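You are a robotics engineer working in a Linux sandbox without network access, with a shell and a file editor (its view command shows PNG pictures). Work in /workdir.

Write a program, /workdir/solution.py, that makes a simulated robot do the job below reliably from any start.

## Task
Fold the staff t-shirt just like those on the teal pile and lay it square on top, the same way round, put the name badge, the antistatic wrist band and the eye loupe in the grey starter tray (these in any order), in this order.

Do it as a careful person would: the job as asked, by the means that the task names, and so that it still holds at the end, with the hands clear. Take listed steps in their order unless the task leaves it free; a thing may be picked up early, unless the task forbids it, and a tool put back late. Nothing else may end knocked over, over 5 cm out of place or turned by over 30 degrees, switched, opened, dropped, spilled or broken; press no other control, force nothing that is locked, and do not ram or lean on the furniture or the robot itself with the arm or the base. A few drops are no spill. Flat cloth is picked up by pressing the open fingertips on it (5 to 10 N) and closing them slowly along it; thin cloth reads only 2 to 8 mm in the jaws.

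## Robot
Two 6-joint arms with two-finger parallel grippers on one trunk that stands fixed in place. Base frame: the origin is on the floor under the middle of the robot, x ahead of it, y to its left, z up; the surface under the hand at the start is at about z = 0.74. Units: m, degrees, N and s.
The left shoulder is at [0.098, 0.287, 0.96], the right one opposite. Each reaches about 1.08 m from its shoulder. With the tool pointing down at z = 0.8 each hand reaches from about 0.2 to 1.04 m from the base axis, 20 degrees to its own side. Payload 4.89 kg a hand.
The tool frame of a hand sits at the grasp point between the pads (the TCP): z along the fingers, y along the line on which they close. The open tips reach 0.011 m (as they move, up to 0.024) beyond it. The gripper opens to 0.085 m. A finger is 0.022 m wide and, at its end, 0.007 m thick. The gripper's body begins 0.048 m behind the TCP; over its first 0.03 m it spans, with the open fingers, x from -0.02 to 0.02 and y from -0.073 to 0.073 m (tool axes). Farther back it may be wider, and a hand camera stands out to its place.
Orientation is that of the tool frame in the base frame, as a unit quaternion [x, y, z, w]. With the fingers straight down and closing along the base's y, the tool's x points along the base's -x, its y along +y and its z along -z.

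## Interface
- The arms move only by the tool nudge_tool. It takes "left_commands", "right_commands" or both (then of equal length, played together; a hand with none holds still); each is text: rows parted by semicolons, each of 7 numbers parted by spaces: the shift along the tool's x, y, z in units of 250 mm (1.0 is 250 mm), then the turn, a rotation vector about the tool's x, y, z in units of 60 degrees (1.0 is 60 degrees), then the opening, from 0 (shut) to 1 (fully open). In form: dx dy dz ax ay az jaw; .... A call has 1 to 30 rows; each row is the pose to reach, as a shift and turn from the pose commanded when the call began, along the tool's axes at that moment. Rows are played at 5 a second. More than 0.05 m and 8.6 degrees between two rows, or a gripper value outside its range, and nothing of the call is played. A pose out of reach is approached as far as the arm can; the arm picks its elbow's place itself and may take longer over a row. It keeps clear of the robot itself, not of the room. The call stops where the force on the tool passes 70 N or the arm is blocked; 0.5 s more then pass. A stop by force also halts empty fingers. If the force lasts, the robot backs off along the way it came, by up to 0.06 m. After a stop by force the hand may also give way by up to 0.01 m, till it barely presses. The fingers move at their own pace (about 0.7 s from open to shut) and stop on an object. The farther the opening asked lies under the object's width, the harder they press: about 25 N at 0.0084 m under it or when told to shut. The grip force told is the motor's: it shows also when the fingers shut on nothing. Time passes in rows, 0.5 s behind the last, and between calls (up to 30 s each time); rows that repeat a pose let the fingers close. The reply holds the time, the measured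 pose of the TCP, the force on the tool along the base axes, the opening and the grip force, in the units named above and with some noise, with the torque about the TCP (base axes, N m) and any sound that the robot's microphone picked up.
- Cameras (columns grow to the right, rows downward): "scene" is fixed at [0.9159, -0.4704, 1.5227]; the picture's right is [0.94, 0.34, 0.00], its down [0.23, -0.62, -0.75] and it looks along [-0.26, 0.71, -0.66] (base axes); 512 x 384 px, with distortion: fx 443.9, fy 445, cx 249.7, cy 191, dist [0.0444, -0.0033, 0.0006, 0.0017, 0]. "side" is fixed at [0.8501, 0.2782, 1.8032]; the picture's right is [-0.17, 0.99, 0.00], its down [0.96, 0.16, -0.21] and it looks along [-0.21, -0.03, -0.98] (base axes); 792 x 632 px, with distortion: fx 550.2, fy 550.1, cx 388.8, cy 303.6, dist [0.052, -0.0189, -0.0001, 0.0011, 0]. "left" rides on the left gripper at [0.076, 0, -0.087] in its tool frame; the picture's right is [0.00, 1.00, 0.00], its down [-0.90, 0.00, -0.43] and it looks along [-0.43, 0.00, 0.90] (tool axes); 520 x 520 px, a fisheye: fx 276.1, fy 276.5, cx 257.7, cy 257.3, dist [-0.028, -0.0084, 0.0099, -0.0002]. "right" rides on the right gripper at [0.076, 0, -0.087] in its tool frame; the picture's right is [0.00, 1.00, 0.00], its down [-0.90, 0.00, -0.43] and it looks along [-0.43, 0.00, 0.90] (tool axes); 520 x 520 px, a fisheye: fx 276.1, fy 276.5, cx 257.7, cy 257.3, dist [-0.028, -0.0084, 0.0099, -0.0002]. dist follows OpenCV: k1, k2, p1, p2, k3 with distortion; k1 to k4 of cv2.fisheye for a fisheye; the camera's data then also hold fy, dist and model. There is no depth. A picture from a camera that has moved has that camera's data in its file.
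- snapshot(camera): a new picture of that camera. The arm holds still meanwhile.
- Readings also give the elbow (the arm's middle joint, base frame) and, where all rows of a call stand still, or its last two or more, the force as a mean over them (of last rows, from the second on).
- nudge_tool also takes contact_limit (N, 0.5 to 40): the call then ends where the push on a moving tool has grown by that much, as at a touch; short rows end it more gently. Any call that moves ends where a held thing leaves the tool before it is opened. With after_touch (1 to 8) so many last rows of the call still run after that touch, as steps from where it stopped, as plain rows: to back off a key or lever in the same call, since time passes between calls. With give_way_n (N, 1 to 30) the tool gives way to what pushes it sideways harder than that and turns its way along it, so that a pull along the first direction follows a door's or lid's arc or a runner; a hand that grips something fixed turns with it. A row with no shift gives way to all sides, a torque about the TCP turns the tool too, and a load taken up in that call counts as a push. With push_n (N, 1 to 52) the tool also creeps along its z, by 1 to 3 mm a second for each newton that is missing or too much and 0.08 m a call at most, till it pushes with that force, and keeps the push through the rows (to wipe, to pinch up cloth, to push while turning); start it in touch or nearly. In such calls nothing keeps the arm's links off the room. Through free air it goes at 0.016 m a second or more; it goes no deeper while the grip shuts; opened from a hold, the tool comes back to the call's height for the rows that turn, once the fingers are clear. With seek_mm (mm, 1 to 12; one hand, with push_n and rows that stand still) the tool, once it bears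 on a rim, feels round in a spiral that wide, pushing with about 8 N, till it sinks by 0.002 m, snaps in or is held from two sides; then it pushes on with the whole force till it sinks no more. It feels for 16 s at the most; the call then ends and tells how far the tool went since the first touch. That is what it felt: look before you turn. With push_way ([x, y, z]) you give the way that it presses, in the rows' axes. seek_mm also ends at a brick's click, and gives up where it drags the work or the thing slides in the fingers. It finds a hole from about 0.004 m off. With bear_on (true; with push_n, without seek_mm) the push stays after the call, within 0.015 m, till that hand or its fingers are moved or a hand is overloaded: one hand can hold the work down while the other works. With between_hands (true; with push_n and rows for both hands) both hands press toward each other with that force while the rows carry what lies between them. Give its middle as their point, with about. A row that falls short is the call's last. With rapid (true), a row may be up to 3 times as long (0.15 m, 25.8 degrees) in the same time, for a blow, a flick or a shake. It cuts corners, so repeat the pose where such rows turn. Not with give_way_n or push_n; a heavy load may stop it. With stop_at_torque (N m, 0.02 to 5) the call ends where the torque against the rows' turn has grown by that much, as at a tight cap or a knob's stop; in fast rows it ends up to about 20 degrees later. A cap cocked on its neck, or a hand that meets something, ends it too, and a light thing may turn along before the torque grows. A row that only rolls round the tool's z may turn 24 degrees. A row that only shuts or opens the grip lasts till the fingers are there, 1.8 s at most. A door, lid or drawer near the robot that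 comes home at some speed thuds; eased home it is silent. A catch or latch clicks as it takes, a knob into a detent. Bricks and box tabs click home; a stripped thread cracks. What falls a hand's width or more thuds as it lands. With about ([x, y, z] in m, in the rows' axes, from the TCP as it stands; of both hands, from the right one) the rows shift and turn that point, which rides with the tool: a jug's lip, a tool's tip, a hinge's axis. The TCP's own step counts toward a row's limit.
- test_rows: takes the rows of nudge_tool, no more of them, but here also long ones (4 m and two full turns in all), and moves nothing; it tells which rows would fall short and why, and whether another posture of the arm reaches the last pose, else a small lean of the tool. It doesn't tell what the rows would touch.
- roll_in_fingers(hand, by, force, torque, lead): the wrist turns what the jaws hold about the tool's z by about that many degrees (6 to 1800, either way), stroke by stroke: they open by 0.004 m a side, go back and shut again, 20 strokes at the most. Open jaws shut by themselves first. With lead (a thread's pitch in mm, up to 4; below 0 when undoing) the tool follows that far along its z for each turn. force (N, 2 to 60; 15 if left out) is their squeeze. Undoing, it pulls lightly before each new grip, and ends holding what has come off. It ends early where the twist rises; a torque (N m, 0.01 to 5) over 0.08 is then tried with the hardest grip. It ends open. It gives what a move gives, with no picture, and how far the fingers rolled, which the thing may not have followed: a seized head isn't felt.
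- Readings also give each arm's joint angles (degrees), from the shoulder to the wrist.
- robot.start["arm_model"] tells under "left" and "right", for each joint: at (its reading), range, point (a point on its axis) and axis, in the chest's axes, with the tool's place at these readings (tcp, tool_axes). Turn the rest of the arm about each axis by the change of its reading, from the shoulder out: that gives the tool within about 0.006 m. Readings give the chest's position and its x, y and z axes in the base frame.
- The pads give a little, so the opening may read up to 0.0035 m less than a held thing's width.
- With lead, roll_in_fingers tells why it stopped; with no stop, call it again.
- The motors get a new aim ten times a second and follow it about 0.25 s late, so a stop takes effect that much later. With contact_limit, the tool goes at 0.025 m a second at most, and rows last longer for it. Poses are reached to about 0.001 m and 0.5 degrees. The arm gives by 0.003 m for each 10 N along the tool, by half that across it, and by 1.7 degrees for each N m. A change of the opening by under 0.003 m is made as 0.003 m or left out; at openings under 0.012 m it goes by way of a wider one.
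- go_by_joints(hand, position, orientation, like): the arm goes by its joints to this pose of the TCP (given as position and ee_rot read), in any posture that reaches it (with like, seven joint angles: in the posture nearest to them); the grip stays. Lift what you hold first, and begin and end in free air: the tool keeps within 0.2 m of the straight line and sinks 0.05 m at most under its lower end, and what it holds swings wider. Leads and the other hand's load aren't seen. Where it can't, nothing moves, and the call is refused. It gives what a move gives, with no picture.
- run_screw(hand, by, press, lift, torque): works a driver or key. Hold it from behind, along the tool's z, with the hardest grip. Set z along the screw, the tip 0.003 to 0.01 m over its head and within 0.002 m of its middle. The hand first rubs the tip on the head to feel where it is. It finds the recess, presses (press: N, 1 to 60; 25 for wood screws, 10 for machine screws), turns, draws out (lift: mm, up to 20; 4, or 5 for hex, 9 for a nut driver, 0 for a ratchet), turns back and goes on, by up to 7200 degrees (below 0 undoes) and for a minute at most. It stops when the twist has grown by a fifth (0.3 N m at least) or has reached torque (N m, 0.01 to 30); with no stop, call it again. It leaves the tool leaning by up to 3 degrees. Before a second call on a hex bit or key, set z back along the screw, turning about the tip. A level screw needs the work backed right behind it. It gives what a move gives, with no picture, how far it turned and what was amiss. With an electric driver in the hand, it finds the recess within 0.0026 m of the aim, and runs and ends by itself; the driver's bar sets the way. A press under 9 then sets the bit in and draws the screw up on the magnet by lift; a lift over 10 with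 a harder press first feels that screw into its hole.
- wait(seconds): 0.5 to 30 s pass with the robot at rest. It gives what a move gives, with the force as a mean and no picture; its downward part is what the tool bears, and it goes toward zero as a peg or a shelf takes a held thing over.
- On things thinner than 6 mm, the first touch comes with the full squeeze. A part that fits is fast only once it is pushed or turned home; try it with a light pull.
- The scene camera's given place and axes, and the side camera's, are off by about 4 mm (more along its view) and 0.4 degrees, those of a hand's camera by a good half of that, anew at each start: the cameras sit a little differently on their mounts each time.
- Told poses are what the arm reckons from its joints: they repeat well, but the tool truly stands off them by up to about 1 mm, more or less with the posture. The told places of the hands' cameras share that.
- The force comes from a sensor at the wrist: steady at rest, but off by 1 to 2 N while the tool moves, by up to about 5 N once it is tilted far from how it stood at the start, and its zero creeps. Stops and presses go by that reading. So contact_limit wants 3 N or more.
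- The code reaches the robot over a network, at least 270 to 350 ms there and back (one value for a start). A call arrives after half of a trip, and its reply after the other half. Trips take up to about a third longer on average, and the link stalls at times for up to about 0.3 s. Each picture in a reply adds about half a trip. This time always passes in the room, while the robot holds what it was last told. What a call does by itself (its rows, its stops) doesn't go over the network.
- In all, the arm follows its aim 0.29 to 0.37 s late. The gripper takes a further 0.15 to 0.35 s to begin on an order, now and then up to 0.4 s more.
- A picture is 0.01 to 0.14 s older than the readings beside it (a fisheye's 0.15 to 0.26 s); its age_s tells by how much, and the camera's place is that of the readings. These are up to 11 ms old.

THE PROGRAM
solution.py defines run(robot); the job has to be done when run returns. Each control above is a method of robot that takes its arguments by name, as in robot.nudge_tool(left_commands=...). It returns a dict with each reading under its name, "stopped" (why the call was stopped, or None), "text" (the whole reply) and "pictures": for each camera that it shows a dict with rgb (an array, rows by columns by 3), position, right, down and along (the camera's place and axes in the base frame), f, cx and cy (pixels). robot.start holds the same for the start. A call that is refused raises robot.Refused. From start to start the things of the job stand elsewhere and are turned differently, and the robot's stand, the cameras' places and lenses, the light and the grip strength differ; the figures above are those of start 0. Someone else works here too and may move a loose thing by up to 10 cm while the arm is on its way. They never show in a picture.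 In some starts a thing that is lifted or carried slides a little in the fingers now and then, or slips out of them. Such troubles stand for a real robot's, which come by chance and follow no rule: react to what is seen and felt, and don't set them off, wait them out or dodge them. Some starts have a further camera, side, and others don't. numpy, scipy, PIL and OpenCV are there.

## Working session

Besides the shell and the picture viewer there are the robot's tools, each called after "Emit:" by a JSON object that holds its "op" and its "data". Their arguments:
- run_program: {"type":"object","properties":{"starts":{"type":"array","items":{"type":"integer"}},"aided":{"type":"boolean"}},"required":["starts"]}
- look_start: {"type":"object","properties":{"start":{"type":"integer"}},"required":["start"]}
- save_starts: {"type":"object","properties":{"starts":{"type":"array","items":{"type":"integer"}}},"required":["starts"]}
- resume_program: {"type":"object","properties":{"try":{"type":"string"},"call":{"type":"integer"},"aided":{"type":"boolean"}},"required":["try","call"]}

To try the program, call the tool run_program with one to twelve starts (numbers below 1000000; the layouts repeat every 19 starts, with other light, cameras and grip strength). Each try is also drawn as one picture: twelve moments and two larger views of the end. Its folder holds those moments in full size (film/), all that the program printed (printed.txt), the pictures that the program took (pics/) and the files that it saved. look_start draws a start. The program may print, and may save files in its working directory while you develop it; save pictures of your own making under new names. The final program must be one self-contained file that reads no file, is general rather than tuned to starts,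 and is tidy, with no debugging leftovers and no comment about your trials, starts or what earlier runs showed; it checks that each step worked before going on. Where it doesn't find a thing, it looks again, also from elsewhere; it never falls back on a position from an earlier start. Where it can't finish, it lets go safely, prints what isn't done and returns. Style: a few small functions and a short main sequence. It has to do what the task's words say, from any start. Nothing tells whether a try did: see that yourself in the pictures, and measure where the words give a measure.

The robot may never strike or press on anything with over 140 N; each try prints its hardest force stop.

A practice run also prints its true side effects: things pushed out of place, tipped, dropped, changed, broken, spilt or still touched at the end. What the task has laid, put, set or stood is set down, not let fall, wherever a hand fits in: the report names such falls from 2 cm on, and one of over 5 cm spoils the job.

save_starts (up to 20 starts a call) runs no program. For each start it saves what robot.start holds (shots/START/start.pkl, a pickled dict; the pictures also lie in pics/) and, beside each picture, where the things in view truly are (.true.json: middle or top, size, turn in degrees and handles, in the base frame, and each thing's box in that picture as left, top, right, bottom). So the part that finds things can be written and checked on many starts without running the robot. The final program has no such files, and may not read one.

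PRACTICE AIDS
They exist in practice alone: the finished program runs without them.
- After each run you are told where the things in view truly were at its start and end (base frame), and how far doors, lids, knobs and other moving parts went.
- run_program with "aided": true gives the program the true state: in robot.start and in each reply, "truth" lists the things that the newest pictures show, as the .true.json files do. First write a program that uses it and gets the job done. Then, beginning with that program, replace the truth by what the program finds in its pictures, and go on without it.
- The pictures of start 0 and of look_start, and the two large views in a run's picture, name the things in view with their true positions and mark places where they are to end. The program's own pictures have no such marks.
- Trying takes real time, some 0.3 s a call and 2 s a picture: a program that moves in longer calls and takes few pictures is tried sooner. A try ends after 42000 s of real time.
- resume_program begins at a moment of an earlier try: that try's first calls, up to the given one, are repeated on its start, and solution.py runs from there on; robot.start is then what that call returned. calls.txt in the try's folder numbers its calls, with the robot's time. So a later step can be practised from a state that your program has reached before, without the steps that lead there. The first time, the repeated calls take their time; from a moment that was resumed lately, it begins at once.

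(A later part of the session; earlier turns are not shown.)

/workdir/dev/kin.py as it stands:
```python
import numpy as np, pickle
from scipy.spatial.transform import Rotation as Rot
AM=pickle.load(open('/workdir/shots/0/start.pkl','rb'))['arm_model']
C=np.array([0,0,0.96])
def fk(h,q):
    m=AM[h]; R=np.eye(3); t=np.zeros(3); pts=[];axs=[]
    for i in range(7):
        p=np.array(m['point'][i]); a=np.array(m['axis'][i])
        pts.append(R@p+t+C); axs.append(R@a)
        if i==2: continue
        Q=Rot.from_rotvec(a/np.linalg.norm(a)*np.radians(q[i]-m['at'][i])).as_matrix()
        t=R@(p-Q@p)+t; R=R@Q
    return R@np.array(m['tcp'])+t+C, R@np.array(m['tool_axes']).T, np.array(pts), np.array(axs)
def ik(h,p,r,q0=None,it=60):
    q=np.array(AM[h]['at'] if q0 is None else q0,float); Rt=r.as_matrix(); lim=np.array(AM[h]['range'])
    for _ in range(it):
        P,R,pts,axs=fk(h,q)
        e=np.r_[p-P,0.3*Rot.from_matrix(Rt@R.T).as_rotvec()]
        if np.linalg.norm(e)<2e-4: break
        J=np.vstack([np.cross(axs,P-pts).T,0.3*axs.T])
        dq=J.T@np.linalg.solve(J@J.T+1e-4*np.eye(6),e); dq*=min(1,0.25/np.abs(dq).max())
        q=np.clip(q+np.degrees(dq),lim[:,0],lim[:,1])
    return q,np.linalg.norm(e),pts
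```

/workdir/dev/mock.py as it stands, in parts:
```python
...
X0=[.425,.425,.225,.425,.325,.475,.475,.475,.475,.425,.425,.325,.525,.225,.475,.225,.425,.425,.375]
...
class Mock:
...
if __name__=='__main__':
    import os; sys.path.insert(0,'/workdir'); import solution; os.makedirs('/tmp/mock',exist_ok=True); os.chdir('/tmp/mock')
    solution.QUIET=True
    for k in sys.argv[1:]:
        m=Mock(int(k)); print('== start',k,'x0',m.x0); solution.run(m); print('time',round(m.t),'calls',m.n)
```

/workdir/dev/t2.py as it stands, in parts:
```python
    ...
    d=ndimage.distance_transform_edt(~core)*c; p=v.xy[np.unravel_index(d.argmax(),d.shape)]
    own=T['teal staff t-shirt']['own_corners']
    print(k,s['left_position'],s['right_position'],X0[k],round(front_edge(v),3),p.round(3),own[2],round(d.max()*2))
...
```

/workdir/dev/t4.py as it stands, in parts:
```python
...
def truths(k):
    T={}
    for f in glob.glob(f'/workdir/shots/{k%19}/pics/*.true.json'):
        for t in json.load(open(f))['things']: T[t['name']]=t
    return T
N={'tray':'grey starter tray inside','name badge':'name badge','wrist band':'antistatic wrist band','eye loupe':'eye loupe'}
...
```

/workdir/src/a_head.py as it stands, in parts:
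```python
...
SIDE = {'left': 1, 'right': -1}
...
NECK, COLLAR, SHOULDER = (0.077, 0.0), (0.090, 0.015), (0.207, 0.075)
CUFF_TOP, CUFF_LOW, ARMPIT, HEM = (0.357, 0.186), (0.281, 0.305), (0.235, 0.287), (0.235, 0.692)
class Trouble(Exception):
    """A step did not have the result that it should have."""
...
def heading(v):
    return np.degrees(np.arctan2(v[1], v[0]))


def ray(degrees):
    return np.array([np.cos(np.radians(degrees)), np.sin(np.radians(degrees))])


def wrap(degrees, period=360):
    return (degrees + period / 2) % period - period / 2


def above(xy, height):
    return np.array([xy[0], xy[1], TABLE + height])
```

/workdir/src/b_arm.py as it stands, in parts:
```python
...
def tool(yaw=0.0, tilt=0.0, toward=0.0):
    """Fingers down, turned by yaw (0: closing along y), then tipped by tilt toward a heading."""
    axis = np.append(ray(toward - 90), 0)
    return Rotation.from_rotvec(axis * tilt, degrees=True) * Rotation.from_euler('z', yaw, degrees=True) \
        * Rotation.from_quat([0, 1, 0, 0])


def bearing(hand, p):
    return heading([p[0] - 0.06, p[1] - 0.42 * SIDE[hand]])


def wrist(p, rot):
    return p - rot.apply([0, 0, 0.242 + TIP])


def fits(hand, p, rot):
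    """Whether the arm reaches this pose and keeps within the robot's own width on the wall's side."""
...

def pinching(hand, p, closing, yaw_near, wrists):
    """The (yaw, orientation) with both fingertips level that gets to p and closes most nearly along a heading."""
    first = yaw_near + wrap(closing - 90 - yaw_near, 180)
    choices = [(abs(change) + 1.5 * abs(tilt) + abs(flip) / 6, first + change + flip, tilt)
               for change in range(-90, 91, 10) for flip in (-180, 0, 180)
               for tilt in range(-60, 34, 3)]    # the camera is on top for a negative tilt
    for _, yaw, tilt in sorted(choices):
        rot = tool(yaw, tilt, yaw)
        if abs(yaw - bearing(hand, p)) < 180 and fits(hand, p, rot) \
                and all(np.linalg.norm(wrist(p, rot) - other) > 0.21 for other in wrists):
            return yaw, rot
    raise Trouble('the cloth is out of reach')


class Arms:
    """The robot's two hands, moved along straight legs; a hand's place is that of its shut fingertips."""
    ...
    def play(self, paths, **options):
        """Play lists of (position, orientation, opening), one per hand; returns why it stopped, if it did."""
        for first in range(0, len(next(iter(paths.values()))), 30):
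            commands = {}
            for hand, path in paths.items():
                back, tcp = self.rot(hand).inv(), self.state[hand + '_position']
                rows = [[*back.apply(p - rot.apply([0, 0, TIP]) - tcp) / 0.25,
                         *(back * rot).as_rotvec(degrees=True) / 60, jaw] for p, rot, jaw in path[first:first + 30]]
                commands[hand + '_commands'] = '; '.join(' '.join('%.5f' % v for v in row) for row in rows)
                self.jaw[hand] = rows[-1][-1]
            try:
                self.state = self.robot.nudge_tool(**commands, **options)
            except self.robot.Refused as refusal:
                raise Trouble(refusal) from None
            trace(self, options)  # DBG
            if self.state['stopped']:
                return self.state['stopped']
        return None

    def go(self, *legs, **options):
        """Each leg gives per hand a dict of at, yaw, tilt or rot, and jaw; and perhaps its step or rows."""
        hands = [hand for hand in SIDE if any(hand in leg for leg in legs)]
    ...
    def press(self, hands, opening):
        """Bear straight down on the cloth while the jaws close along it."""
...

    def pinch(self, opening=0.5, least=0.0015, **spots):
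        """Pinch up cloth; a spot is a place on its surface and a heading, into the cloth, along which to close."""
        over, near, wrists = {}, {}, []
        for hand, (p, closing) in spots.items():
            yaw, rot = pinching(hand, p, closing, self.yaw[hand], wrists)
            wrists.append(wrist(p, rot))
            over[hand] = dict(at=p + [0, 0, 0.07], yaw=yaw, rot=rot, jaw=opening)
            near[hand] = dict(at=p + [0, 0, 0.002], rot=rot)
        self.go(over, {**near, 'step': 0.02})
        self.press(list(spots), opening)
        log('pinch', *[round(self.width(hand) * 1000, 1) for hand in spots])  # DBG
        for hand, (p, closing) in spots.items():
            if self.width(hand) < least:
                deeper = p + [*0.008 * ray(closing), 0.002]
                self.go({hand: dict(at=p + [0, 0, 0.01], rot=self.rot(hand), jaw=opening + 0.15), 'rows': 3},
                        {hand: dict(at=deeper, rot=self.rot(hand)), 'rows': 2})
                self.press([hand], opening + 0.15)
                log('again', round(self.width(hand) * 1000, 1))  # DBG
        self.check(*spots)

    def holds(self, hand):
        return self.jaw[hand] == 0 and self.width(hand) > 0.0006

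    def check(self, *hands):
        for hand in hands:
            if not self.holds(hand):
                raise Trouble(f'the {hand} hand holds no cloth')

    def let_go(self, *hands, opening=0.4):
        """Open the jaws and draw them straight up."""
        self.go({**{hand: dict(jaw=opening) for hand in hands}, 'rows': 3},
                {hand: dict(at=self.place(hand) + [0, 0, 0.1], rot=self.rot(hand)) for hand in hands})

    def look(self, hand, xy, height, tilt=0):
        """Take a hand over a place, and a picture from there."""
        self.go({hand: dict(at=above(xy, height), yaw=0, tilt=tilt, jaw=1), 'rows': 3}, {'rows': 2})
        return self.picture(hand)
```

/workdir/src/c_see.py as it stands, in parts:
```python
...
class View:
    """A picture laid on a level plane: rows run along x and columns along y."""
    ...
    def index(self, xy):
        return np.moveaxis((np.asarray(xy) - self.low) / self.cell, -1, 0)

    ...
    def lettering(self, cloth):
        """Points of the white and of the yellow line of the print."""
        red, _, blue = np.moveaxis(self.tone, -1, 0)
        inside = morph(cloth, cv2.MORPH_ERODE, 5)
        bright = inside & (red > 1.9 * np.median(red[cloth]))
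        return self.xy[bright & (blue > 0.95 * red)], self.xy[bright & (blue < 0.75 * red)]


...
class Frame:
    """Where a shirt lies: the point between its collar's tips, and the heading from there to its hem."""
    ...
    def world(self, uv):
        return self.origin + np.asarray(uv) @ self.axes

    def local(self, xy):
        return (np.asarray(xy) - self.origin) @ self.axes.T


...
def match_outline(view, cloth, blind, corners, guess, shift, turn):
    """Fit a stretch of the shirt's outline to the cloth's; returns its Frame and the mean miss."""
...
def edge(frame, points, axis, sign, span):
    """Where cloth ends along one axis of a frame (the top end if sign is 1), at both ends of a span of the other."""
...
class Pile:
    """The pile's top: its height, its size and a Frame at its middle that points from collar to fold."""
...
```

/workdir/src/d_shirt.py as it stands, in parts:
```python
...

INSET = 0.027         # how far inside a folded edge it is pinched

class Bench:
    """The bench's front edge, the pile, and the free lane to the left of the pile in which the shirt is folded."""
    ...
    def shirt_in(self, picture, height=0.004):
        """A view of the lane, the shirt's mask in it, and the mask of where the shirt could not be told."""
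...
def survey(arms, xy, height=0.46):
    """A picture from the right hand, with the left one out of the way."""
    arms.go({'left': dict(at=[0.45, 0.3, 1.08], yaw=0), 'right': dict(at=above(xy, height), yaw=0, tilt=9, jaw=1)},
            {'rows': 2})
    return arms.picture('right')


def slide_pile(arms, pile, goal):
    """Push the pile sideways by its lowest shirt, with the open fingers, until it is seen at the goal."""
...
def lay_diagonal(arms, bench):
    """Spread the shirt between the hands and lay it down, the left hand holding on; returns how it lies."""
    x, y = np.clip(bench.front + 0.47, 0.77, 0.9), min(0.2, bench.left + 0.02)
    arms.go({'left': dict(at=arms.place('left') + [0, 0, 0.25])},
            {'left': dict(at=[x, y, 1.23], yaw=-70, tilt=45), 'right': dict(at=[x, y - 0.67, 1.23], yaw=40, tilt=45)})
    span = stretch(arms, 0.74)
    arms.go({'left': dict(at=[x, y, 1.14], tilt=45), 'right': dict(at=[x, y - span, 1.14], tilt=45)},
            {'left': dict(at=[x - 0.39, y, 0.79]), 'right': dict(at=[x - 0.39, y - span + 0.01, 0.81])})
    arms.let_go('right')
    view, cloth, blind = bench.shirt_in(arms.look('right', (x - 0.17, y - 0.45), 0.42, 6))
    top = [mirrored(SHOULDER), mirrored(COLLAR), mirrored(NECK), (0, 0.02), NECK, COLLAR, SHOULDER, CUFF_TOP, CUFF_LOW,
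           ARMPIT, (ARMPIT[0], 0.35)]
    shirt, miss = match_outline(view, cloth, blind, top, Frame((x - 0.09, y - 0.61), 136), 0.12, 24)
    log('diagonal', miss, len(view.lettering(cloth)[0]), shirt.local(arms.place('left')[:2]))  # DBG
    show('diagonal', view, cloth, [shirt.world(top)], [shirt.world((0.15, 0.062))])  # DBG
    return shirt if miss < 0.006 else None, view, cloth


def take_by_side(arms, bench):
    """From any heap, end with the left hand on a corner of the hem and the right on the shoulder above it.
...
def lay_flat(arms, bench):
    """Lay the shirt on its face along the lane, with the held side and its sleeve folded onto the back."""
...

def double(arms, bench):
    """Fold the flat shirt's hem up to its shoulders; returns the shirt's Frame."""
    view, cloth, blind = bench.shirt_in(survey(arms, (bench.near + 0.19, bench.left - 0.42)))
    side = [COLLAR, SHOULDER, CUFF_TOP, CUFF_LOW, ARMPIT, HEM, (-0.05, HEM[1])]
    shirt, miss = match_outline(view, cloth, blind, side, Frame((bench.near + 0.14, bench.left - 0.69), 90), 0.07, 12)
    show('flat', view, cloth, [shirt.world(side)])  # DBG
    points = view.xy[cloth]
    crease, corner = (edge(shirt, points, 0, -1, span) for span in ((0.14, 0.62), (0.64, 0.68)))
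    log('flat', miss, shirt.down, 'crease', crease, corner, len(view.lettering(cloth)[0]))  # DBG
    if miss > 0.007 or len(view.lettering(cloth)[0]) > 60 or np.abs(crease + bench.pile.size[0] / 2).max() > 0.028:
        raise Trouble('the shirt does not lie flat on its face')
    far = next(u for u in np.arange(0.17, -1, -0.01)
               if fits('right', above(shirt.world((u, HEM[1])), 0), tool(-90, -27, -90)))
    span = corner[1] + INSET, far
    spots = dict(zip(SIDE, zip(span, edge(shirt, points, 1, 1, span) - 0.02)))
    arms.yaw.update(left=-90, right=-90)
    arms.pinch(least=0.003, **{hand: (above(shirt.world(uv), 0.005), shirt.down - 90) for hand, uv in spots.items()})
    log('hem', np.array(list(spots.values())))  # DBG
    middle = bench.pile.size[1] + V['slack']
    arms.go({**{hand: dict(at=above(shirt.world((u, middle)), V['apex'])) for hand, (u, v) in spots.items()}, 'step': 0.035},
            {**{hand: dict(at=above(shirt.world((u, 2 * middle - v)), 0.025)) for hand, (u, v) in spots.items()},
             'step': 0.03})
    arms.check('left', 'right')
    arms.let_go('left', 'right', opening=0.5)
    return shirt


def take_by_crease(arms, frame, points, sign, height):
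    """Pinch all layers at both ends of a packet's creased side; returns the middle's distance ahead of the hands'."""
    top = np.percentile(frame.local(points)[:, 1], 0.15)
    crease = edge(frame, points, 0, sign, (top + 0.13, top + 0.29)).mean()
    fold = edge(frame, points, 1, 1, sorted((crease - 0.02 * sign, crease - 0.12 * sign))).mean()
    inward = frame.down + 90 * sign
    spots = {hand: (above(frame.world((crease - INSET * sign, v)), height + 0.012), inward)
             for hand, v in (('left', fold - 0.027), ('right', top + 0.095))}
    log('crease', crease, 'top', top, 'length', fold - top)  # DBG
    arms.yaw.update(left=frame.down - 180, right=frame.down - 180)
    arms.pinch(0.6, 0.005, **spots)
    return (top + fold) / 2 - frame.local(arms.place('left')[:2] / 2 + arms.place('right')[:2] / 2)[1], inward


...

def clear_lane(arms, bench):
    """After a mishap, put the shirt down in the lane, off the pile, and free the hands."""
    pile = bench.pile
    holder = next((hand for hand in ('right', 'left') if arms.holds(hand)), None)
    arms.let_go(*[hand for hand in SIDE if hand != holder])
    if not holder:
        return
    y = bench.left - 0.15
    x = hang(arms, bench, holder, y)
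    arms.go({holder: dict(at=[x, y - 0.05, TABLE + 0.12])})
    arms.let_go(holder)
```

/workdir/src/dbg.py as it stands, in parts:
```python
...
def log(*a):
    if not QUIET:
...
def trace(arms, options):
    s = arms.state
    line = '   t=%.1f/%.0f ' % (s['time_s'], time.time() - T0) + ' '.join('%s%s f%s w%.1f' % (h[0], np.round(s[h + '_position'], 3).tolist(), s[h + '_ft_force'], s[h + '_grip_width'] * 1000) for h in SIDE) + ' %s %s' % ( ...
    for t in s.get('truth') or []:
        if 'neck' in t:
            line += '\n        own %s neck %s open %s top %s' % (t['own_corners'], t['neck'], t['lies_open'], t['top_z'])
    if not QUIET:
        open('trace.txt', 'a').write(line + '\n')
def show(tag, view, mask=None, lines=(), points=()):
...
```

```bash
cd /workdir; cp src/d_shirt.py /tmp/d_shirt_014.py; python3 - <<'E'
import re
p='src/b_arm.py'; s=open(p).read()
s=s.replace("""            if self.state['stopped']:
                return self.state['stopped']
""","""            if self.state['stopped']:
                return self.state['stopped']
            if 'out of reach' in self.state['text']:
                log(self.state['text'].split('out of reach')[1][:130])  # DBG
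                raise Trouble('an arm cannot follow its path')
""")
old=s[s.index("    def pinch(self"):s.index("    def holds(self")]
new='''    def pinch(self, opening=0.5, least=0.0015, lean=0, **spots):
        """Pinch up cloth; a spot is a place on its surface and a heading, into the cloth, along which to close.

        A lean brings the outer finger down beside a thick edge, so that it takes the lowest layers too.
        """
        over, near, wrists = {}, {}, []
        for hand, (p, closing) in spots.items():
            yaw, rot = pinching(hand, p, closing, self.yaw[hand], wrists)
            rot = Rotation.from_rotvec([*lean * ray(closing - 90), 0], degrees=True) * rot
            wrists.append(wrist(p, rot))
            over[hand] = dict(at=p + [0, 0, 0.07], yaw=yaw, rot=rot, jaw=opening)
            near[hand] = dict(at=p + [0, 0, 0.002], rot=rot)
        self.go(over, {**near, 'step': 0.02})
        self.press(list(spots), opening)
        log('pinch', *[round(self.width(hand) * 1000, 1) for hand in spots])  # DBG
        for hand, (p, closing) in spots.items():
            if self.width(hand) < least:
                deeper = p + [*0.008 * ray(closing), 0.002]
                self.go({hand: dict(at=p + [0, 0, 0.01], rot=self.rot(hand), jaw=opening + 0.15), 'rows': 3},
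                        {hand: dict(at=deeper, rot=self.rot(hand)), 'rows': 2})
                self.press([hand], opening + 0.15)
                log('again', round(self.width(hand) * 1000, 1))  # DBG
        self.check(*spots)

'''
s=s.replace(old,new)
old=s[s.index("    def let_go(self"):s.index("    def look(self")]
new='''    def let_go(self, *hands, opening=0.4, comb=(0, 0)):
        """Open the jaws, stroke the pinched edge flat by a level shift if asked, and draw them straight up."""
        def shifted(rise):
            return {hand: dict(at=self.place(hand) + [*comb, rise], rot=self.rot(hand)) for hand in hands}
        self.go({**{hand: dict(jaw=opening) for hand in hands}, 'rows': 3}, {**shifted(0), 'step': 0.015}, shifted(0.1))

'''
s=s.replace(old,new)
open(p,'w').write(s)

p='src/d_shirt.py'; s=open(p).read()
s=s.replace("(0.15, 0.062)","(0.133, 0.054)")
s=s.replace("INSET = 0.027         # how far inside a folded edge it is pinched","INSET = 0.022         # how far inside a folded edge it is pinched\nGAP = 0.04            # between the pile and the folded shirt beside it")
head=s[:s.index("def double(arms")]
tail='''def double(arms, bench):
    """Fold the flat shirt's hem up to its shoulders; returns the shirt's Frame."""
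    view, cloth, blind = bench.shirt_in(survey(arms, (bench.near + 0.19, bench.left - 0.42)))
    side = [COLLAR, SHOULDER, CUFF_TOP, CUFF_LOW, ARMPIT, HEM, (-0.05, HEM[1])]
    shirt, miss = match_outline(view, cloth, blind, side, Frame((bench.near + 0.14, bench.left - 0.69), 90), 0.07, 12)
    show('flat', view, cloth, [shirt.world(side)])  # DBG
    points = view.xy[cloth]
    crease, corner = (edge(shirt, points, 0, -1, span) for span in ((0.14, 0.62), (0.64, 0.68)))
    log('flat', miss, shirt.down, 'crease', crease, corner, len(view.lettering(cloth)[0]))  # DBG
    if miss > 0.007 or len(view.lettering(cloth)[0]) > 60 or np.abs(crease + 0.138).max() > 0.03:
        raise Trouble('the shirt does not lie flat on its face')
    far = next(u for u in np.arange(0.18, -1, -0.01)
               if fits('right', above(shirt.world((u, HEM[1])), 0), tool(-90, -39, -90)))
    span = corner[1] + INSET, far
    spots = dict(zip(SIDE, zip(span, edge(shirt, points, 1, 1, span) - (0.014, 0.008))))
    arms.yaw.update(left=0, right=-90)
    arms.pinch(least=0.003, **{hand: (above(shirt.world(spots[hand]), 0.005), shirt.down + turn)
                               for hand, turn in (('left', 180), ('right', -90))})
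    middle, shift = bench.pile.size[1] + V['slack'], crease[0] - corner[1]
    ends = {hand: shirt.world((u + shift, 2 * middle - v)) for hand, (u, v) in spots.items()}
    log('hem', np.array(list(spots.values())), shift)  # DBG
    back = tool(-90, -45, -90)
    arms.go({**{hand: dict(at=above((arms.place(hand)[:2] + ends[hand]) / 2, 0.25)) for hand in SIDE}, 'step': 0.035},
            {'left': dict(at=above(ends['left'], 0.03)), 'right': dict(at=above(ends['right'], 0.025), rot=back),
             'step': 0.03})
    arms.check('left', 'right')
    arms.let_go('left', 'right', opening=0.5, comb=-V['comb'] * shirt.axes[1])
    return shirt


def take_by_edge(arms, frame, points, sign):
    """Pinch all layers at both ends of one side of a doubled shirt; returns the two spots and its middle's v."""
    top = np.percentile(frame.local(points)[:, 1], 0.15)
    side = edge(frame, points, 0, sign, (top + V['reach'], top + 0.33))
    fold = edge(frame, points, 1, 1, sorted((side[1] - 0.02 * sign, side[1] - 0.12 * sign))).mean()
    spots = {'left': (side[1] - INSET * sign, fold - 0.027), 'right': (side[0] - INSET * sign, top + V['reach'])}
    log('side', side, 'top', top, 'length', fold - top)  # DBG
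    arms.yaw.update(left=frame.down - 180, right=frame.down - 180)
    arms.pinch(0.6, 0.005, V['lean'], **{hand: (above(frame.world(uv), 0.012), frame.down + 90 * sign)
                                         for hand, uv in spots.items()})
    return spots, (top + fold) / 2


def fold_under(arms, view, cloth, frame, sign, park, width, swing):
    """Hang the doubled shirt from its crease and lay it face up into a Frame, with its other side folded under.

    The loose side is drawn along the bench before the hands turn back; the farther they swing, the wider the shirt.
    """
    spots, middle = take_by_edge(arms, frame, view.xy[cloth], sign)
    yaws, turn = dict(arms.yaw), wrap(park.down - frame.down)
    lean = max(0, 100 * (park.origin[0] - 0.51))    # keeps the wrists apart

    def pose(middle_at, share, height, step, aside=dict.fromkeys(SIDE, 0)):
        at = Frame(middle_at, frame.down + turn * share)
        return {hand: dict(at=above(at.world((aside[hand], v - middle)), height), yaw=yaws[hand] + turn * share,
                           tilt=lean * share * (hand == 'left')) for hand, (_, v) in spots.items()} | {'step': step}
    peeled = frame.world((spots['left'][0] - 0.2 * sign, middle))
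    start = park.world((0.24 - width / 2 - swing['right'], 0))
    arms.go(pose(peeled, 0, 0.22, 0.03),
            *[pose(peeled + (start - peeled) * t, t, 0.51, 0.044) for t in np.linspace(0, 1, 4)], {'rows': 5})
    arms.check('left', 'right')
    arms.go(pose(park.world((-width / 2, 0)), 1, V['h'], 0.025, {hand: -swing[hand] for hand in SIDE}),
            pose(park.world((width / 2 - INSET, 0)), 1, 0.022, 0.025))
    arms.check('left', 'right')
    arms.let_go('left', 'right', opening=0.6, comb=V['comb'] * park.axes[0])


class Packet:
    """A folded shirt: a Frame at its middle, its widths near collar and fold, its length, and its flaws."""

    def __init__(self, view, cloth, guess):
        self.points, self.frame = view.xy[cloth], guess
        for _ in range(2):
            low, high = (edge(self.frame, self.points, 0, sign, (-0.1, 0.15)) for sign in (-1, 1))
            end = edge(self.frame, self.points, 1, 1, (low[1] + 0.03, high[1] - 0.03))
            top = np.percentile(self.frame.local(self.points)[:, 1], 0.15)
            slants = np.diff([low / 0.25, high / 0.25, -end / (high[1] - low[1] - 0.06)])
            middle = self.frame.world((np.mean([low, high]), (top + end.mean()) / 2))
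            self.frame = Frame(middle, self.frame.down - np.degrees(slants.mean()))
        self.widths, self.length = high - low, end.mean() - top
        self.slant = np.degrees(np.ptp(slants))
        self.sticking = (np.abs(self.frame.local(self.points)) - (self.widths.mean() / 2, self.length / 2)).max()
        letters = np.vstack(view.lettering(cloth))
        self.off_middle = abs(self.frame.local(letters)[:, 0].mean()) if len(letters) > 300 else 1


def within_reach(bench):
    """The place to its left at which both hands reach across the pile, with room for the folded shirt beside it."""
    pile = bench.pile
    corner = pile.frame.world((INSET - pile.size[0] / 2, pile.size[1] / 2 - 0.02))
    spots = [above(corner + [0, shift], pile.height) for shift in np.arange(0, 0.6, 0.01)]
    shift = next(p[1] - corner[1] for p in spots if fits('left', p, tool(0, 27, bearing('left', p))))
    return np.array([bench.home[0], min(pile.frame.origin[1] + shift, bench.left - 1.5 * pile.size[0] - GAP)])


def report(tag, view, cloth, frame, size):  # DBG
    box = np.array([[1, 1], [1, -1], [-1, -1], [-1, 1], [1, 1]]) / 2  # DBG
    show(tag, view, cloth, [frame.world(box * size)])  # DBG
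    packet, white = Packet(view, cloth, frame), view.lettering(cloth)[1]  # DBG
    angle = np.degrees(np.polyfit(*frame.local(white).T, 1)[0]) if len(white) > 50 else 99  # DBG
    log(tag, 'at', frame.local(packet.frame.origin), round(packet.frame.down - frame.down, 1), 'w', packet.widths, 'l', packet.length, 'slant', round(packet.slant, 1), 'out', packet.sticking, 'print', packet.frame.local(white).mean(0) if len(white) else None, round(angle, 1))  # DBG


def fold_beside_pile(arms, bench, shirt, park):
    """Turn the doubled shirt over and fold it to the pile's width, anew until it is right; returns the Packet."""
    width, swing = bench.pile.size[0], dict(right=V['out'], left=V['out'] + 0.025)
    view, cloth, _ = bench.shirt_in(survey(arms, shirt.world((0.05, 0.2))), 0.008)
    show('double', view, cloth)  # DBG
    frame, sign = shirt, -1
    for again in range(3):
        fold_under(arms, view, cloth, frame, sign, park, width, swing)
        view, cloth, _ = bench.shirt_in(survey(arms, park.origin - [0.02, 0], 0.38), 0.012)
        report('parked', view, cloth, park, bench.pile.size)  # DBG
        packet = Packet(view, cloth, park)
        lack = width - packet.widths
        if again >= V['again'] and np.abs(lack).max() < 0.012 and packet.sticking < 0.015:
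            break
        swing = dict(zip(swing, np.clip(list(swing.values()) + 1.5 * lack, 0.02, 0.15)))
        frame, sign = packet.frame, 1
    return packet


def draw_onto_pile(arms, pile, packet):
    """Draw the folded shirt sideways onto the pile by its nearer side."""
    spots, _ = take_by_edge(arms, packet.frame, packet.points, -1)

    def pose(frame, aside, height):
        return {hand: dict(at=above(frame.world((u + aside, v)), height)) for hand, (u, v) in spots.items()} \\
            | {'step': 0.02}
    arms.go(pose(packet.frame, -0.02, V['lift']), pose(pile.frame, V['lift'] - 0.04, V['lift']),
            pose(pile.frame, 0, pile.height + 0.024))
    arms.check('left', 'right')
    arms.let_go('left', 'right', opening=0.6, comb=-V['comb2'] * pile.frame.axes[0])


def fold_onto_pile(arms, bench):
    pile = bench.pile
    slide_pile(arms, pile, bench.aside)
    take_by_side(arms, bench)
    lay_flat(arms, bench)
    shirt = double(arms, bench)
    place = within_reach(bench)
    packet = fold_beside_pile(arms, bench, shirt, Frame(place + [0, pile.size[0] + GAP], pile.frame.down))
    slide_pile(arms, pile, place)
    draw_onto_pile(arms, pile, packet)
    view = View(survey(arms, pile.frame.origin - [0.02, 0], 0.38), pile.height + 0.008)
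    report('laid', view, view.cloth(), pile.frame, pile.size)  # DBG
    slide_pile(arms, pile, bench.home)


'''
open(p,'w').write(head+tail+s[s.index("def clear_lane"):])
E
cat > src/x6.py <<'E'


import os
START = int(os.getcwd().split('start')[-1]) if 'start' in os.getcwd() else 0
V = dict(drop=0, slack=0.048, out=0.07, h=0.27, again=1, comb=0.045, comb2=0.035, lean=8, lift=0.1, reach=0.1)
V.update([dict(), dict(comb=0, comb2=0, lift=0.16), dict(lean=0, lift=0.16, comb2=0)][START // 19 % 3])


def run(robot):
    arms = Arms(robot)
    try:
        bench = Bench(arms)
        for attempt in range(2):
            try:
                fold_onto_pile(arms, bench)
                arms.look('right', bench.home + [0.05, 0.3], 0.15)
                break
            except Trouble as trouble:
                print('TROUBLE', trouble)
                if arms.state['time_s'] > 120:
                    break
                clear_lane(arms, bench)
    except Exception as e:
        import traceback
        print('FAILED', repr(e)[:200], [f.lineno for f in traceback.extract_tb(e.__traceback__)])
E
cat dev/build.py; cat dev/t4.py | head -20
```

```text
import sys,re
def build(parts,final=False,out='/workdir/solution.py'):
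    s=''.join(open('/workdir/src/'+p+'.py').read() for p in parts)
    if final:
        s=re.sub(r'# DBG-BEGIN.*?# DBG-END\n\n\n','',s,flags=re.S)
        s=''.join(l for l in s.splitlines(True) if not l.rstrip().endswith('# DBG'))
    open(out,'w').write(s.rstrip()+'\n')
if __name__=='__main__':
    a=sys.argv[1:]; final='--final' in a; a=[x for x in a if x!='--final']; build(['a_head','dbg']+a,final)
import sys,os,glob,pickle,json,time; sys.path.insert(0,'/workdir'); from solution import *; import cam
from mock import X0
def truths(k):
    T={}
    for f in glob.glob(f'/workdir/shots/{k%19}/pics/*.true.json'):
        for t in json.load(open(f))['things']: T[t['name']]=t
    return T
N={'tray':'grey starter tray inside','name badge':'name badge','wrist band':'antistatic wrist band','eye loupe':'eye loupe'}
if __name__=='__main__':
  for f in sorted(glob.glob('/workdir/runs/007*/pics/007_left.png')):
    k=int(f.split('start')[1].split('/')[0]); x0=X0[k%19]; p=cam.load(f); T=truths(k); out=[]; tray=None; t0=time.time()
    for n,tn in N.items():
        fr=find(p,n,(x0+0.27,0.29),0.25,tray); t=T[tn]; c=np.array((t.get('centre') or t['top'])[:2]); tray=tray or fr
        out.append('%s %.2f %s %d'%(n[:6],find.contrast,np.round((find.frame.origin-c)*1000).astype(int),wrap(find.frame.down-t['yaw'],180)))
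    print(k,' | '.join(out),round(time.time()-t0,1))
```

```bash
cd /workdir; python3 - <<'E'
p='src/b_arm.py'; s=open(p).read()
s=s.replace('''def pinching(hand, p, closing, yaw_near, wrists):
    """The (yaw, orientation) with both fingertips level that gets to p and closes most nearly along a heading."""
''','''def pinching(hand, p, closing, lean, yaw_near, wrists):
    """The (yaw, orientation) that gets to p and closes most nearly along a heading, with level tips but for a lean."""
''')
s=s.replace("""        rot = tool(yaw, tilt, yaw)
        if abs(yaw""","""        rot = Rotation.from_rotvec([*lean * ray(closing - 90), 0], degrees=True) * tool(yaw, tilt, yaw)
        if abs(yaw""")
s=s.replace("""pinching(hand, p, closing, self.yaw[hand], wrists)
            rot = Rotation.from_rotvec([*lean * ray(closing - 90), 0], degrees=True) * rot
""","""pinching(hand, p, closing, lean, self.yaw[hand], wrists)
""")
open(p,'w').write(s)
E
cat > dev/m1.py <<'E'
"""Dry run of the shirt's motions with made-up sightings; with --rec writes src/x8.py, which has the robot test the paths."""
import sys,os; sys.path.insert(0,'/workdir'); import solution as S, numpy as np, cam, inspect
from mock import Mock,X0
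from t4 import truths,N
os.makedirs('/tmp/mock',exist_ok=True); os.chdir('/tmp/mock'); S.QUIET=True; S.show=S.report=lambda *a,**k:None
S.log=lambda *a:print('    ',*[np.round(x,3) if not isinstance(x,str) else x for x in a]) if a[0] in('x','hem') else None
PY={1:-.619,2:-.596,10:-.617,13:-.618,15:-.605,16:-.627,17:-.564,18:-.534}
sp=S.slide_pile; tb=S.take_by_edge; wr=S.within_reach; play=S.Arms.play; REC=[]
def rec(a,paths,**o):
    who=[f.function for f in inspect.stack()[1:6] if f.function not in('go','rec','slide','<lambda>')][:2]
    n=len(next(iter(paths.values()))); idx=np.unique(np.linspace(0,n-1,min(n,12)).astype(int))
    if who[0]!='press':
        out={}
        for h in S.SIDE:
            P=[(a.place(h),a.rot(h))]+[paths[h][i][:2] if h in paths else (a.place(h),a.rot(h)) for i in idx]
            out[h]=[np.round([*(p-r.apply([0,0,S.TIP])),*r.as_quat()],3).tolist() for p,r in P]
        REC.append((k,'/'.join(who),out))
    return play(a,paths,**o)
S.Arms.play=rec
for k in [int(a) for a in sys.argv[1:] if a[0]!='-']:
    k%=19; m=Mock(k,'--rec' in sys.argv); x0=m.x0; T=truths(k); own=T['teal staff t-shirt']['own_corners']; st={}
    S.front_edge=lambda v:x0
    S.find=lambda p,n,*a,**kw:S.Frame((T[N[n]].get('centre') or T[N[n]]['top'])[:2],T[N[n]]['yaw']%180)
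    S.lobe=lambda v,c,a:(np.array(own[2][:2]),145)
    S.left_tip=lambda v,c:(np.array([min(x0+0.25,0.66),0.03]),10)
    def mo(v,c,b,p,g,s,t): st['n']=st.get('n',0)+1; return g,0
    S.match_outline=mo
    S.View.cloth=lambda s,w=None:np.ones(s.seen.shape,bool)
    S.View.lettering=lambda s,c:[np.zeros((100*(st['n']%2),2))]*2
    S.rough_pile=lambda v:np.linalg.norm(v.xy-[x0+.23,-.63],axis=-1)<.1
    def init(s,*p): s.height=0.039; s.frame=S.Frame((x0+.226,PY.get(k,-.634)),181); s.size=np.array([.283,.353])
    S.Pile.__init__=init
    def slide(a,p,g): st['goal']=g; sp(a,p,g)
    S.slide_pile=slide
    def locate(s,v,w): s.frame=S.Frame(st['goal'],181)
    S.Pile.locate=locate
    S.edge=lambda f,p,ax,sg,span:np.array([1,1])*((0.143 if span[0]<0.6 else 0.125)*sg if ax==0 else .692 if len(p)>9 else f.local(p)[:,1].max())
    S.take_by_edge=lambda a,f,p,sg:tb(a,f,f.world(np.array([[0,0.015],[0,.375]])-[0,.195*(abs(f.down)>150)]),sg)
    def pk(s,v,c,g): s.frame=g; s.points=None; s.widths=np.array([.283,.283]); s.length=.36; s.slant=s.sticking=s.off_middle=0
    S.Packet.__init__=pk
    def w(p): r=wr(p); print('     place',r.round(3),'left',round(p.left,3)); return r
    S.within_reach=w
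    print('== start',k,x0); S.run(m); print('time',round(m.t),'calls',m.n)
if '--rec' in sys.argv:
    open('/workdir/src/x8.py','w').write('REC = '+repr(REC)+'''
import re, os
def run(robot):
    s = robot.start
    part = int(os.getcwd().split('start')[-1]) % 6
    for k, who, out in REC[part::6]:
        c = {}
        for h, P in out.items():
            back = Rotation.from_quat(s[h + '_ee_rot']).inv()
            c[h + '_commands'] = '; '.join(' '.join('%.4f' % v for v in [*back.apply(np.array(p[:3]) - s[h + '_position']) / 0.25, *(back * Rotation.from_quat(p[3:])).as_rotvec(degrees=True) / 60, 0.5]) for p in P)
        try:
            t = robot.test_rows(**c)['text']
        except robot.Refused as e:
            t = 'REFUSED short ' + str(e)
        open('trace.txt', 'a').write(repr((k, who, t, out['left'][-1][:3], out['right'][-1][:3])) + '\\n')
''')
    print(len(REC))
E
python3 dev/build.py b_arm c_see d_shirt e_things x6; cd dev; time python3 m1.py 0 2 6 12 18 5 11 15 --rec
```

```text
== start 0 0.425
     hem [[-0.103  0.678]
 [ 0.18   0.684]] -0.018
     place [ 0.651 -0.374] left 0.127
time 252 calls 89
== start 2 0.225
     hem [[-0.103  0.678]
 [ 0.18   0.684]] -0.018
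     place [ 0.451 -0.445] left 0.191
time 246 calls 88
== start 6 0.475
     hem [[-0.103  0.678]
 [ 0.18   0.684]] -0.018
     place [ 0.701 -0.356] left 0.161
time 253 calls 90
== start 12 0.525
     hem [[-0.103  0.678]
 [ 0.1    0.684]] -0.018
     place [ 0.751 -0.324] left 0.225
time 242 calls 86
== start 18 0.375
     hem [[-0.103  0.678]
 [ 0.18   0.684]] -0.018
     place [ 0.601 -0.394] left 0.225
time 246 calls 88
== start 5 0.475
     hem [[-0.103  0.678]
 [ 0.15   0.684]] -0.018
     place [ 0.701 -0.354] left 0.225
time 240 calls 86
== start 11 0.325
     hem [[-0.103  0.678]
 [ 0.18   0.684]] -0.018
     place [ 0.551 -0.414] left 0.183
time 251 calls 90
== start 15 0.225
     hem [[-0.103  0.678]
 [ 0.18   0.684]] -0.018
     place [ 0.451 -0.445] left 0.123
time 251 calls 90
426
real	0m23.272s
user	0m21.987s
sys	0m1.530s
```

```bash
cd /workdir; python3 - <<'E'
p='src/d_shirt.py'; s=open(p).read()
s=s.replace("0), tool(-90, -39, -90)))","0), tool(-120, -39, -120)))")
s=s.replace("arms.yaw.update(left=0, right=-90)","arms.yaw.update(left=0, right=-120)")
s=s.replace("(('left', 180), ('right', -90))","(('left', 180), ('right', -120))")
s=s.replace("back = tool(-90, -45, -90)","back = tool(arms.yaw['right'], 45, 90)")
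open(p,'w').write(s)
E
python3 dev/build.py b_arm c_see d_shirt e_things x6; cd dev; python3 m1.py 0 2 6 12 18 5 11 15 8 17 --rec | grep -A2 '== start 12\|== start 5\|TROU\|FAIL'; cd ..; python3 dev/build.py x8; ls -la solution.py
```

```text
== start 12 0.525
     hem [[-0.103  0.678]
 [ 0.16   0.684]] -0.018
--
== start 5 0.475
     hem [[-0.103  0.678]
 [ 0.18   0.684]] -0.018
-rw-r--r-- 1 agent agent 597290 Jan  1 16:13 solution.py
```

Emit:
{"op": "run_program", "data": {"starts": [0,1,2,3,4,5]}}

```text
start 0: the program ran to its end; ended at 33 s after 89 calls; force stops 0; side effects: none; picture: runs/016_start0/film.png
truly, at the start (base frame, m): teal staff t-shirt middle [0.64, -0.113, 0.784], its own corners (two of the hem, then the upper outer ends) [[0.545, -0.114, 0.744], [0.652, -0.095, 0.742], [0.55, -0.235, 0.752], [0.575, -0.048, 0.741]], the middle of its top edge [0.748, -0.153, 0.744], 12% lying open; name badge middle [0.488, 0.315, 0.748], turned 110.0 degrees; grey starter tray inside top [0.738, 0.256, 0.744], turned -106.0 degrees; antistatic wrist band middle [0.578, 0.315, 0.749], turned -102.0 degrees; eye loupe middle [0.587, 0.391, 0.757], turned -166.0 degrees
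truly, at the end (base frame, m): teal staff t-shirt middle [0.64, -0.113, 0.784], its own corners (two of the hem, then the upper outer ends) [[0.545, -0.114, 0.744], [0.652, -0.095, 0.742], [0.55, -0.235, 0.752], [0.575, -0.048, 0.741]], the middle of its top edge [0.748, -0.153, 0.744], 12% lying open; name badge middle [0.488, 0.315, 0.748], turned 110.0 degrees; grey starter tray inside top [0.738, 0.256, 0.744], turned -106.0 degrees; antistatic wrist band middle [0.578, 0.315, 0.749], turned -102.0 degrees; eye loupe middle [0.587, 0.391, 0.757], turned -166.0 degrees

start 1: the program ran to its end; ended at 27 s after 89 calls; force stops 0; side effects: none; picture: runs/016_start1/film.png
truly, at the start (base frame, m): teal staff t-shirt middle [0.677, -0.188, 0.784], its own corners (two of the hem, then the upper outer ends) [[0.583, -0.177, 0.745], [0.691, -0.172, 0.742], [0.571, -0.298, 0.752], [0.622, -0.115, 0.741]], the middle of its top edge [0.778, -0.243, 0.744], 12% lying open; name badge middle [0.503, 0.354, 0.748], turned -145.0 degrees; grey starter tray inside top [0.739, 0.326, 0.744], turned -82.0 degrees; antistatic wrist band middle [0.589, 0.281, 0.749], turned 7.0 degrees; eye loupe middle [0.608, 0.432, 0.757], turned -14.0 degrees
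truly, at the end (base frame, m): teal staff t-shirt middle [0.677, -0.188, 0.784], its own corners (two of the hem, then the upper outer ends) [[0.583, -0.177, 0.745], [0.691, -0.172, 0.742], [0.571, -0.298, 0.752], [0.622, -0.115, 0.741]], the middle of its top edge [0.778, -0.243, 0.744], 12% lying open; name badge middle [0.503, 0.354, 0.748], turned -145.0 degrees; grey starter tray inside top [0.739, 0.326, 0.744], turned -82.0 degrees; antistatic wrist band middle [0.589, 0.281, 0.749], turned 7.0 degrees; eye loupe middle [0.608, 0.432, 0.757], turned -14.0 degrees

start 2: the program ran to its end; ended at 34 s after 89 calls; force stops 0; side effects: none; picture: runs/016_start2/film.png
truly, at the start (base frame, m): teal staff t-shirt middle [0.467, -0.084, 0.784], its own corners (two of the hem, then the upper outer ends) [[0.373, -0.091, 0.745], [0.478, -0.066, 0.742], [0.384, -0.211, 0.752], [0.4, -0.023, 0.741]], the middle of its top edge [0.577, -0.119, 0.744], 12% lying open; name badge middle [0.297, 0.359, 0.748], turned 175.0 degrees; grey starter tray inside top [0.562, 0.31, 0.744], turned -94.0 degrees; antistatic wrist band middle [0.375, 0.289, 0.749], turned 55.0 degrees; eye loupe middle [0.421, 0.435, 0.757], turned -71.0 degrees; grey starter tray middle [0.562, 0.31, 0.755], turned -94.0 degrees
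truly, at the end (base frame, m): teal staff t-shirt middle [0.467, -0.084, 0.784], its own corners (two of the hem, then the upper outer ends) [[0.373, -0.091, 0.745], [0.478, -0.066, 0.742], [0.384, -0.211, 0.752], [0.4, -0.023, 0.741]], the middle of its top edge [0.577, -0.119, 0.744], 12% lying open; name badge middle [0.297, 0.359, 0.748], turned 175.0 degrees; grey starter tray inside top [0.562, 0.31, 0.744], turned -94.0 degrees; antistatic wrist band middle [0.375, 0.289, 0.749], turned 55.0 degrees; eye loupe middle [0.421, 0.435, 0.757], turned -71.0 degrees; grey starter tray middle [0.562, 0.31, 0.755], turned -94.0 degrees

start 3: the program ran to its end; ended at 27 s after 89 calls; force stops 0; side effects: none; picture: runs/016_start3/film.png
truly, at the start (base frame, m): teal staff t-shirt middle [0.625, -0.138, 0.784], its own corners (two of the hem, then the upper outer ends) [[0.531, -0.125, 0.744], [0.64, -0.122, 0.742], [0.518, -0.245, 0.752], [0.572, -0.064, 0.741]], the middle of its top edge [0.726, -0.195, 0.744], 12% lying open; name badge middle [0.495, 0.344, 0.748], turned 163.0 degrees; grey starter tray inside top [0.726, 0.388, 0.744], turned -95.0 degrees; antistatic wrist band middle [0.585, 0.312, 0.749], turned -86.0 degrees; eye loupe middle [0.575, 0.43, 0.757], turned -67.0 degrees
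truly, at the end (base frame, m): teal staff t-shirt middle [0.625, -0.138, 0.784], its own corners (two of the hem, then the upper outer ends) [[0.531, -0.125, 0.744], [0.64, -0.122, 0.742], [0.518, -0.245, 0.752], [0.572, -0.064, 0.741]], the middle of its top edge [0.726, -0.195, 0.744], 12% lying open; name badge middle [0.495, 0.344, 0.748], turned 163.0 degrees; grey starter tray inside top [0.726, 0.388, 0.744], turned -95.0 degrees; antistatic wrist band middle [0.585, 0.312, 0.749], turned -86.0 degrees; eye loupe middle [0.575, 0.43, 0.757], turned -67.0 degrees

start 4: the program ran to its end; ended at 32 s after 89 calls; force stops 0; side effects: none; picture: runs/016_start4/film.png
truly, at the start (base frame, m): teal staff t-shirt middle [0.553, -0.156, 0.784], its own corners (two of the hem, then the upper outer ends) [[0.458, -0.149, 0.744], [0.566, -0.139, 0.742], [0.452, -0.27, 0.752], [0.495, -0.086, 0.741]], the middle of its top edge [0.657, -0.207, 0.744], 12% lying open; name badge middle [0.384, 0.349, 0.748], turned 157.0 degrees; grey starter tray inside top [0.649, 0.384, 0.744], turned -98.0 degrees; antistatic wrist band middle [0.465, 0.276, 0.749], turned -81.0 degrees; eye loupe middle [0.453, 0.423, 0.757], turned -40.0 degrees; grey starter tray middle [0.649, 0.384, 0.755], turned -98.0 degrees
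truly, at the end (base frame, m): teal staff t-shirt middle [0.553, -0.156, 0.784], its own corners (two of the hem, then the upper outer ends) [[0.458, -0.149, 0.744], [0.566, -0.139, 0.742], [0.452, -0.27, 0.752], [0.495, -0.086, 0.741]], the middle of its top edge [0.657, -0.207, 0.744], 12% lying open; name badge middle [0.384, 0.349, 0.748], turned 157.0 degrees; grey starter tray inside top [0.649, 0.384, 0.744], turned -98.0 degrees; antistatic wrist band middle [0.465, 0.276, 0.749], turned -81.0 degrees; eye loupe middle [0.453, 0.423, 0.757], turned -40.0 degrees; grey starter tray middle [0.649, 0.384, 0.755], turned -98.0 degrees

start 5: the program ran to its end; ended at 35 s after 89 calls; force stops 0; side effects: none; picture: runs/016_start5/film.png
truly, at the start (base frame, m): teal staff t-shirt middle [0.759, -0.101, 0.784], its own corners (two of the hem, then the upper outer ends) [[0.665, -0.112, 0.744], [0.769, -0.081, 0.742], [0.683, -0.232, 0.752], [0.688, -0.043, 0.741]], the middle of its top edge [0.871, -0.13, 0.744], 12% lying open; name badge middle [0.566, 0.398, 0.748], turned 125.0 degrees; grey starter tray inside top [0.788, 0.408, 0.744], turned -99.0 degrees; antistatic wrist band middle [0.612, 0.289, 0.749], turned 149.0 degrees; eye loupe middle [0.638, 0.405, 0.757], turned -84.0 degrees
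truly, at the end (base frame, m): teal staff t-shirt middle [0.759, -0.101, 0.784], its own corners (two of the hem, then the upper outer ends) [[0.665, -0.112, 0.744], [0.769, -0.081, 0.742], [0.683, -0.232, 0.752], [0.688, -0.043, 0.741]], the middle of its top edge [0.871, -0.13, 0.744], 12% lying open; name badge middle [0.566, 0.398, 0.748], turned 125.0 degrees; grey starter tray inside top [0.788, 0.408, 0.744], turned -99.0 degrees; antistatic wrist band middle [0.612, 0.289, 0.749], turned 149.0 degrees; eye loupe middle [0.638, 0.405, 0.757], turned -84.0 degrees
```

```bash
cd /workdir; cat runs/016_start*/trace.txt | python3 -c "
import sys,collections,re
R=[eval(l) for l in sys.stdin]
c=collections.Counter(re.sub(r'[\d.]+','#',r[2])[:160] for r in R)
for k,v in c.most_common(8): print(v,repr(k))
"
```

```text
506 'every row is in reach'
11 'left hand would fall short: row #, #, #, # (row #: joint # at its end (# is at the shoulder); short by # m and # degrees; no clear posture reaches the last pose'
4 'left hand would fall short: row # (row #: the arm would meet the other arm; short by # m and # degrees; another posture of the arm reaches the last pose)'
4 'left hand would fall short: row #, #, #, #, # (row #: joint # at its end (# is at the shoulder); short by # m and # degrees; no clear posture reaches the last p'
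2 'left hand would fall short: row #, #, #, #, #, # (row #: the arm would meet the other arm; short by # m and # degrees; no clear posture reaches the last pose fr'
2 'right hand would fall short: row #, # (row #: joint # at its end (# is at the shoulder); short by # m and # degrees; no clear posture reaches the last pose from'
2 'left hand would fall short: row #, #, #, #, # (row #: the arm would meet the other arm; short by # m and # degrees; another posture of the arm reaches the last '
2 'left hand would fall short: row # (row #: the arm would meet the other arm; short by # m and # degrees; another posture of the arm reaches the last pose)\nright '
```

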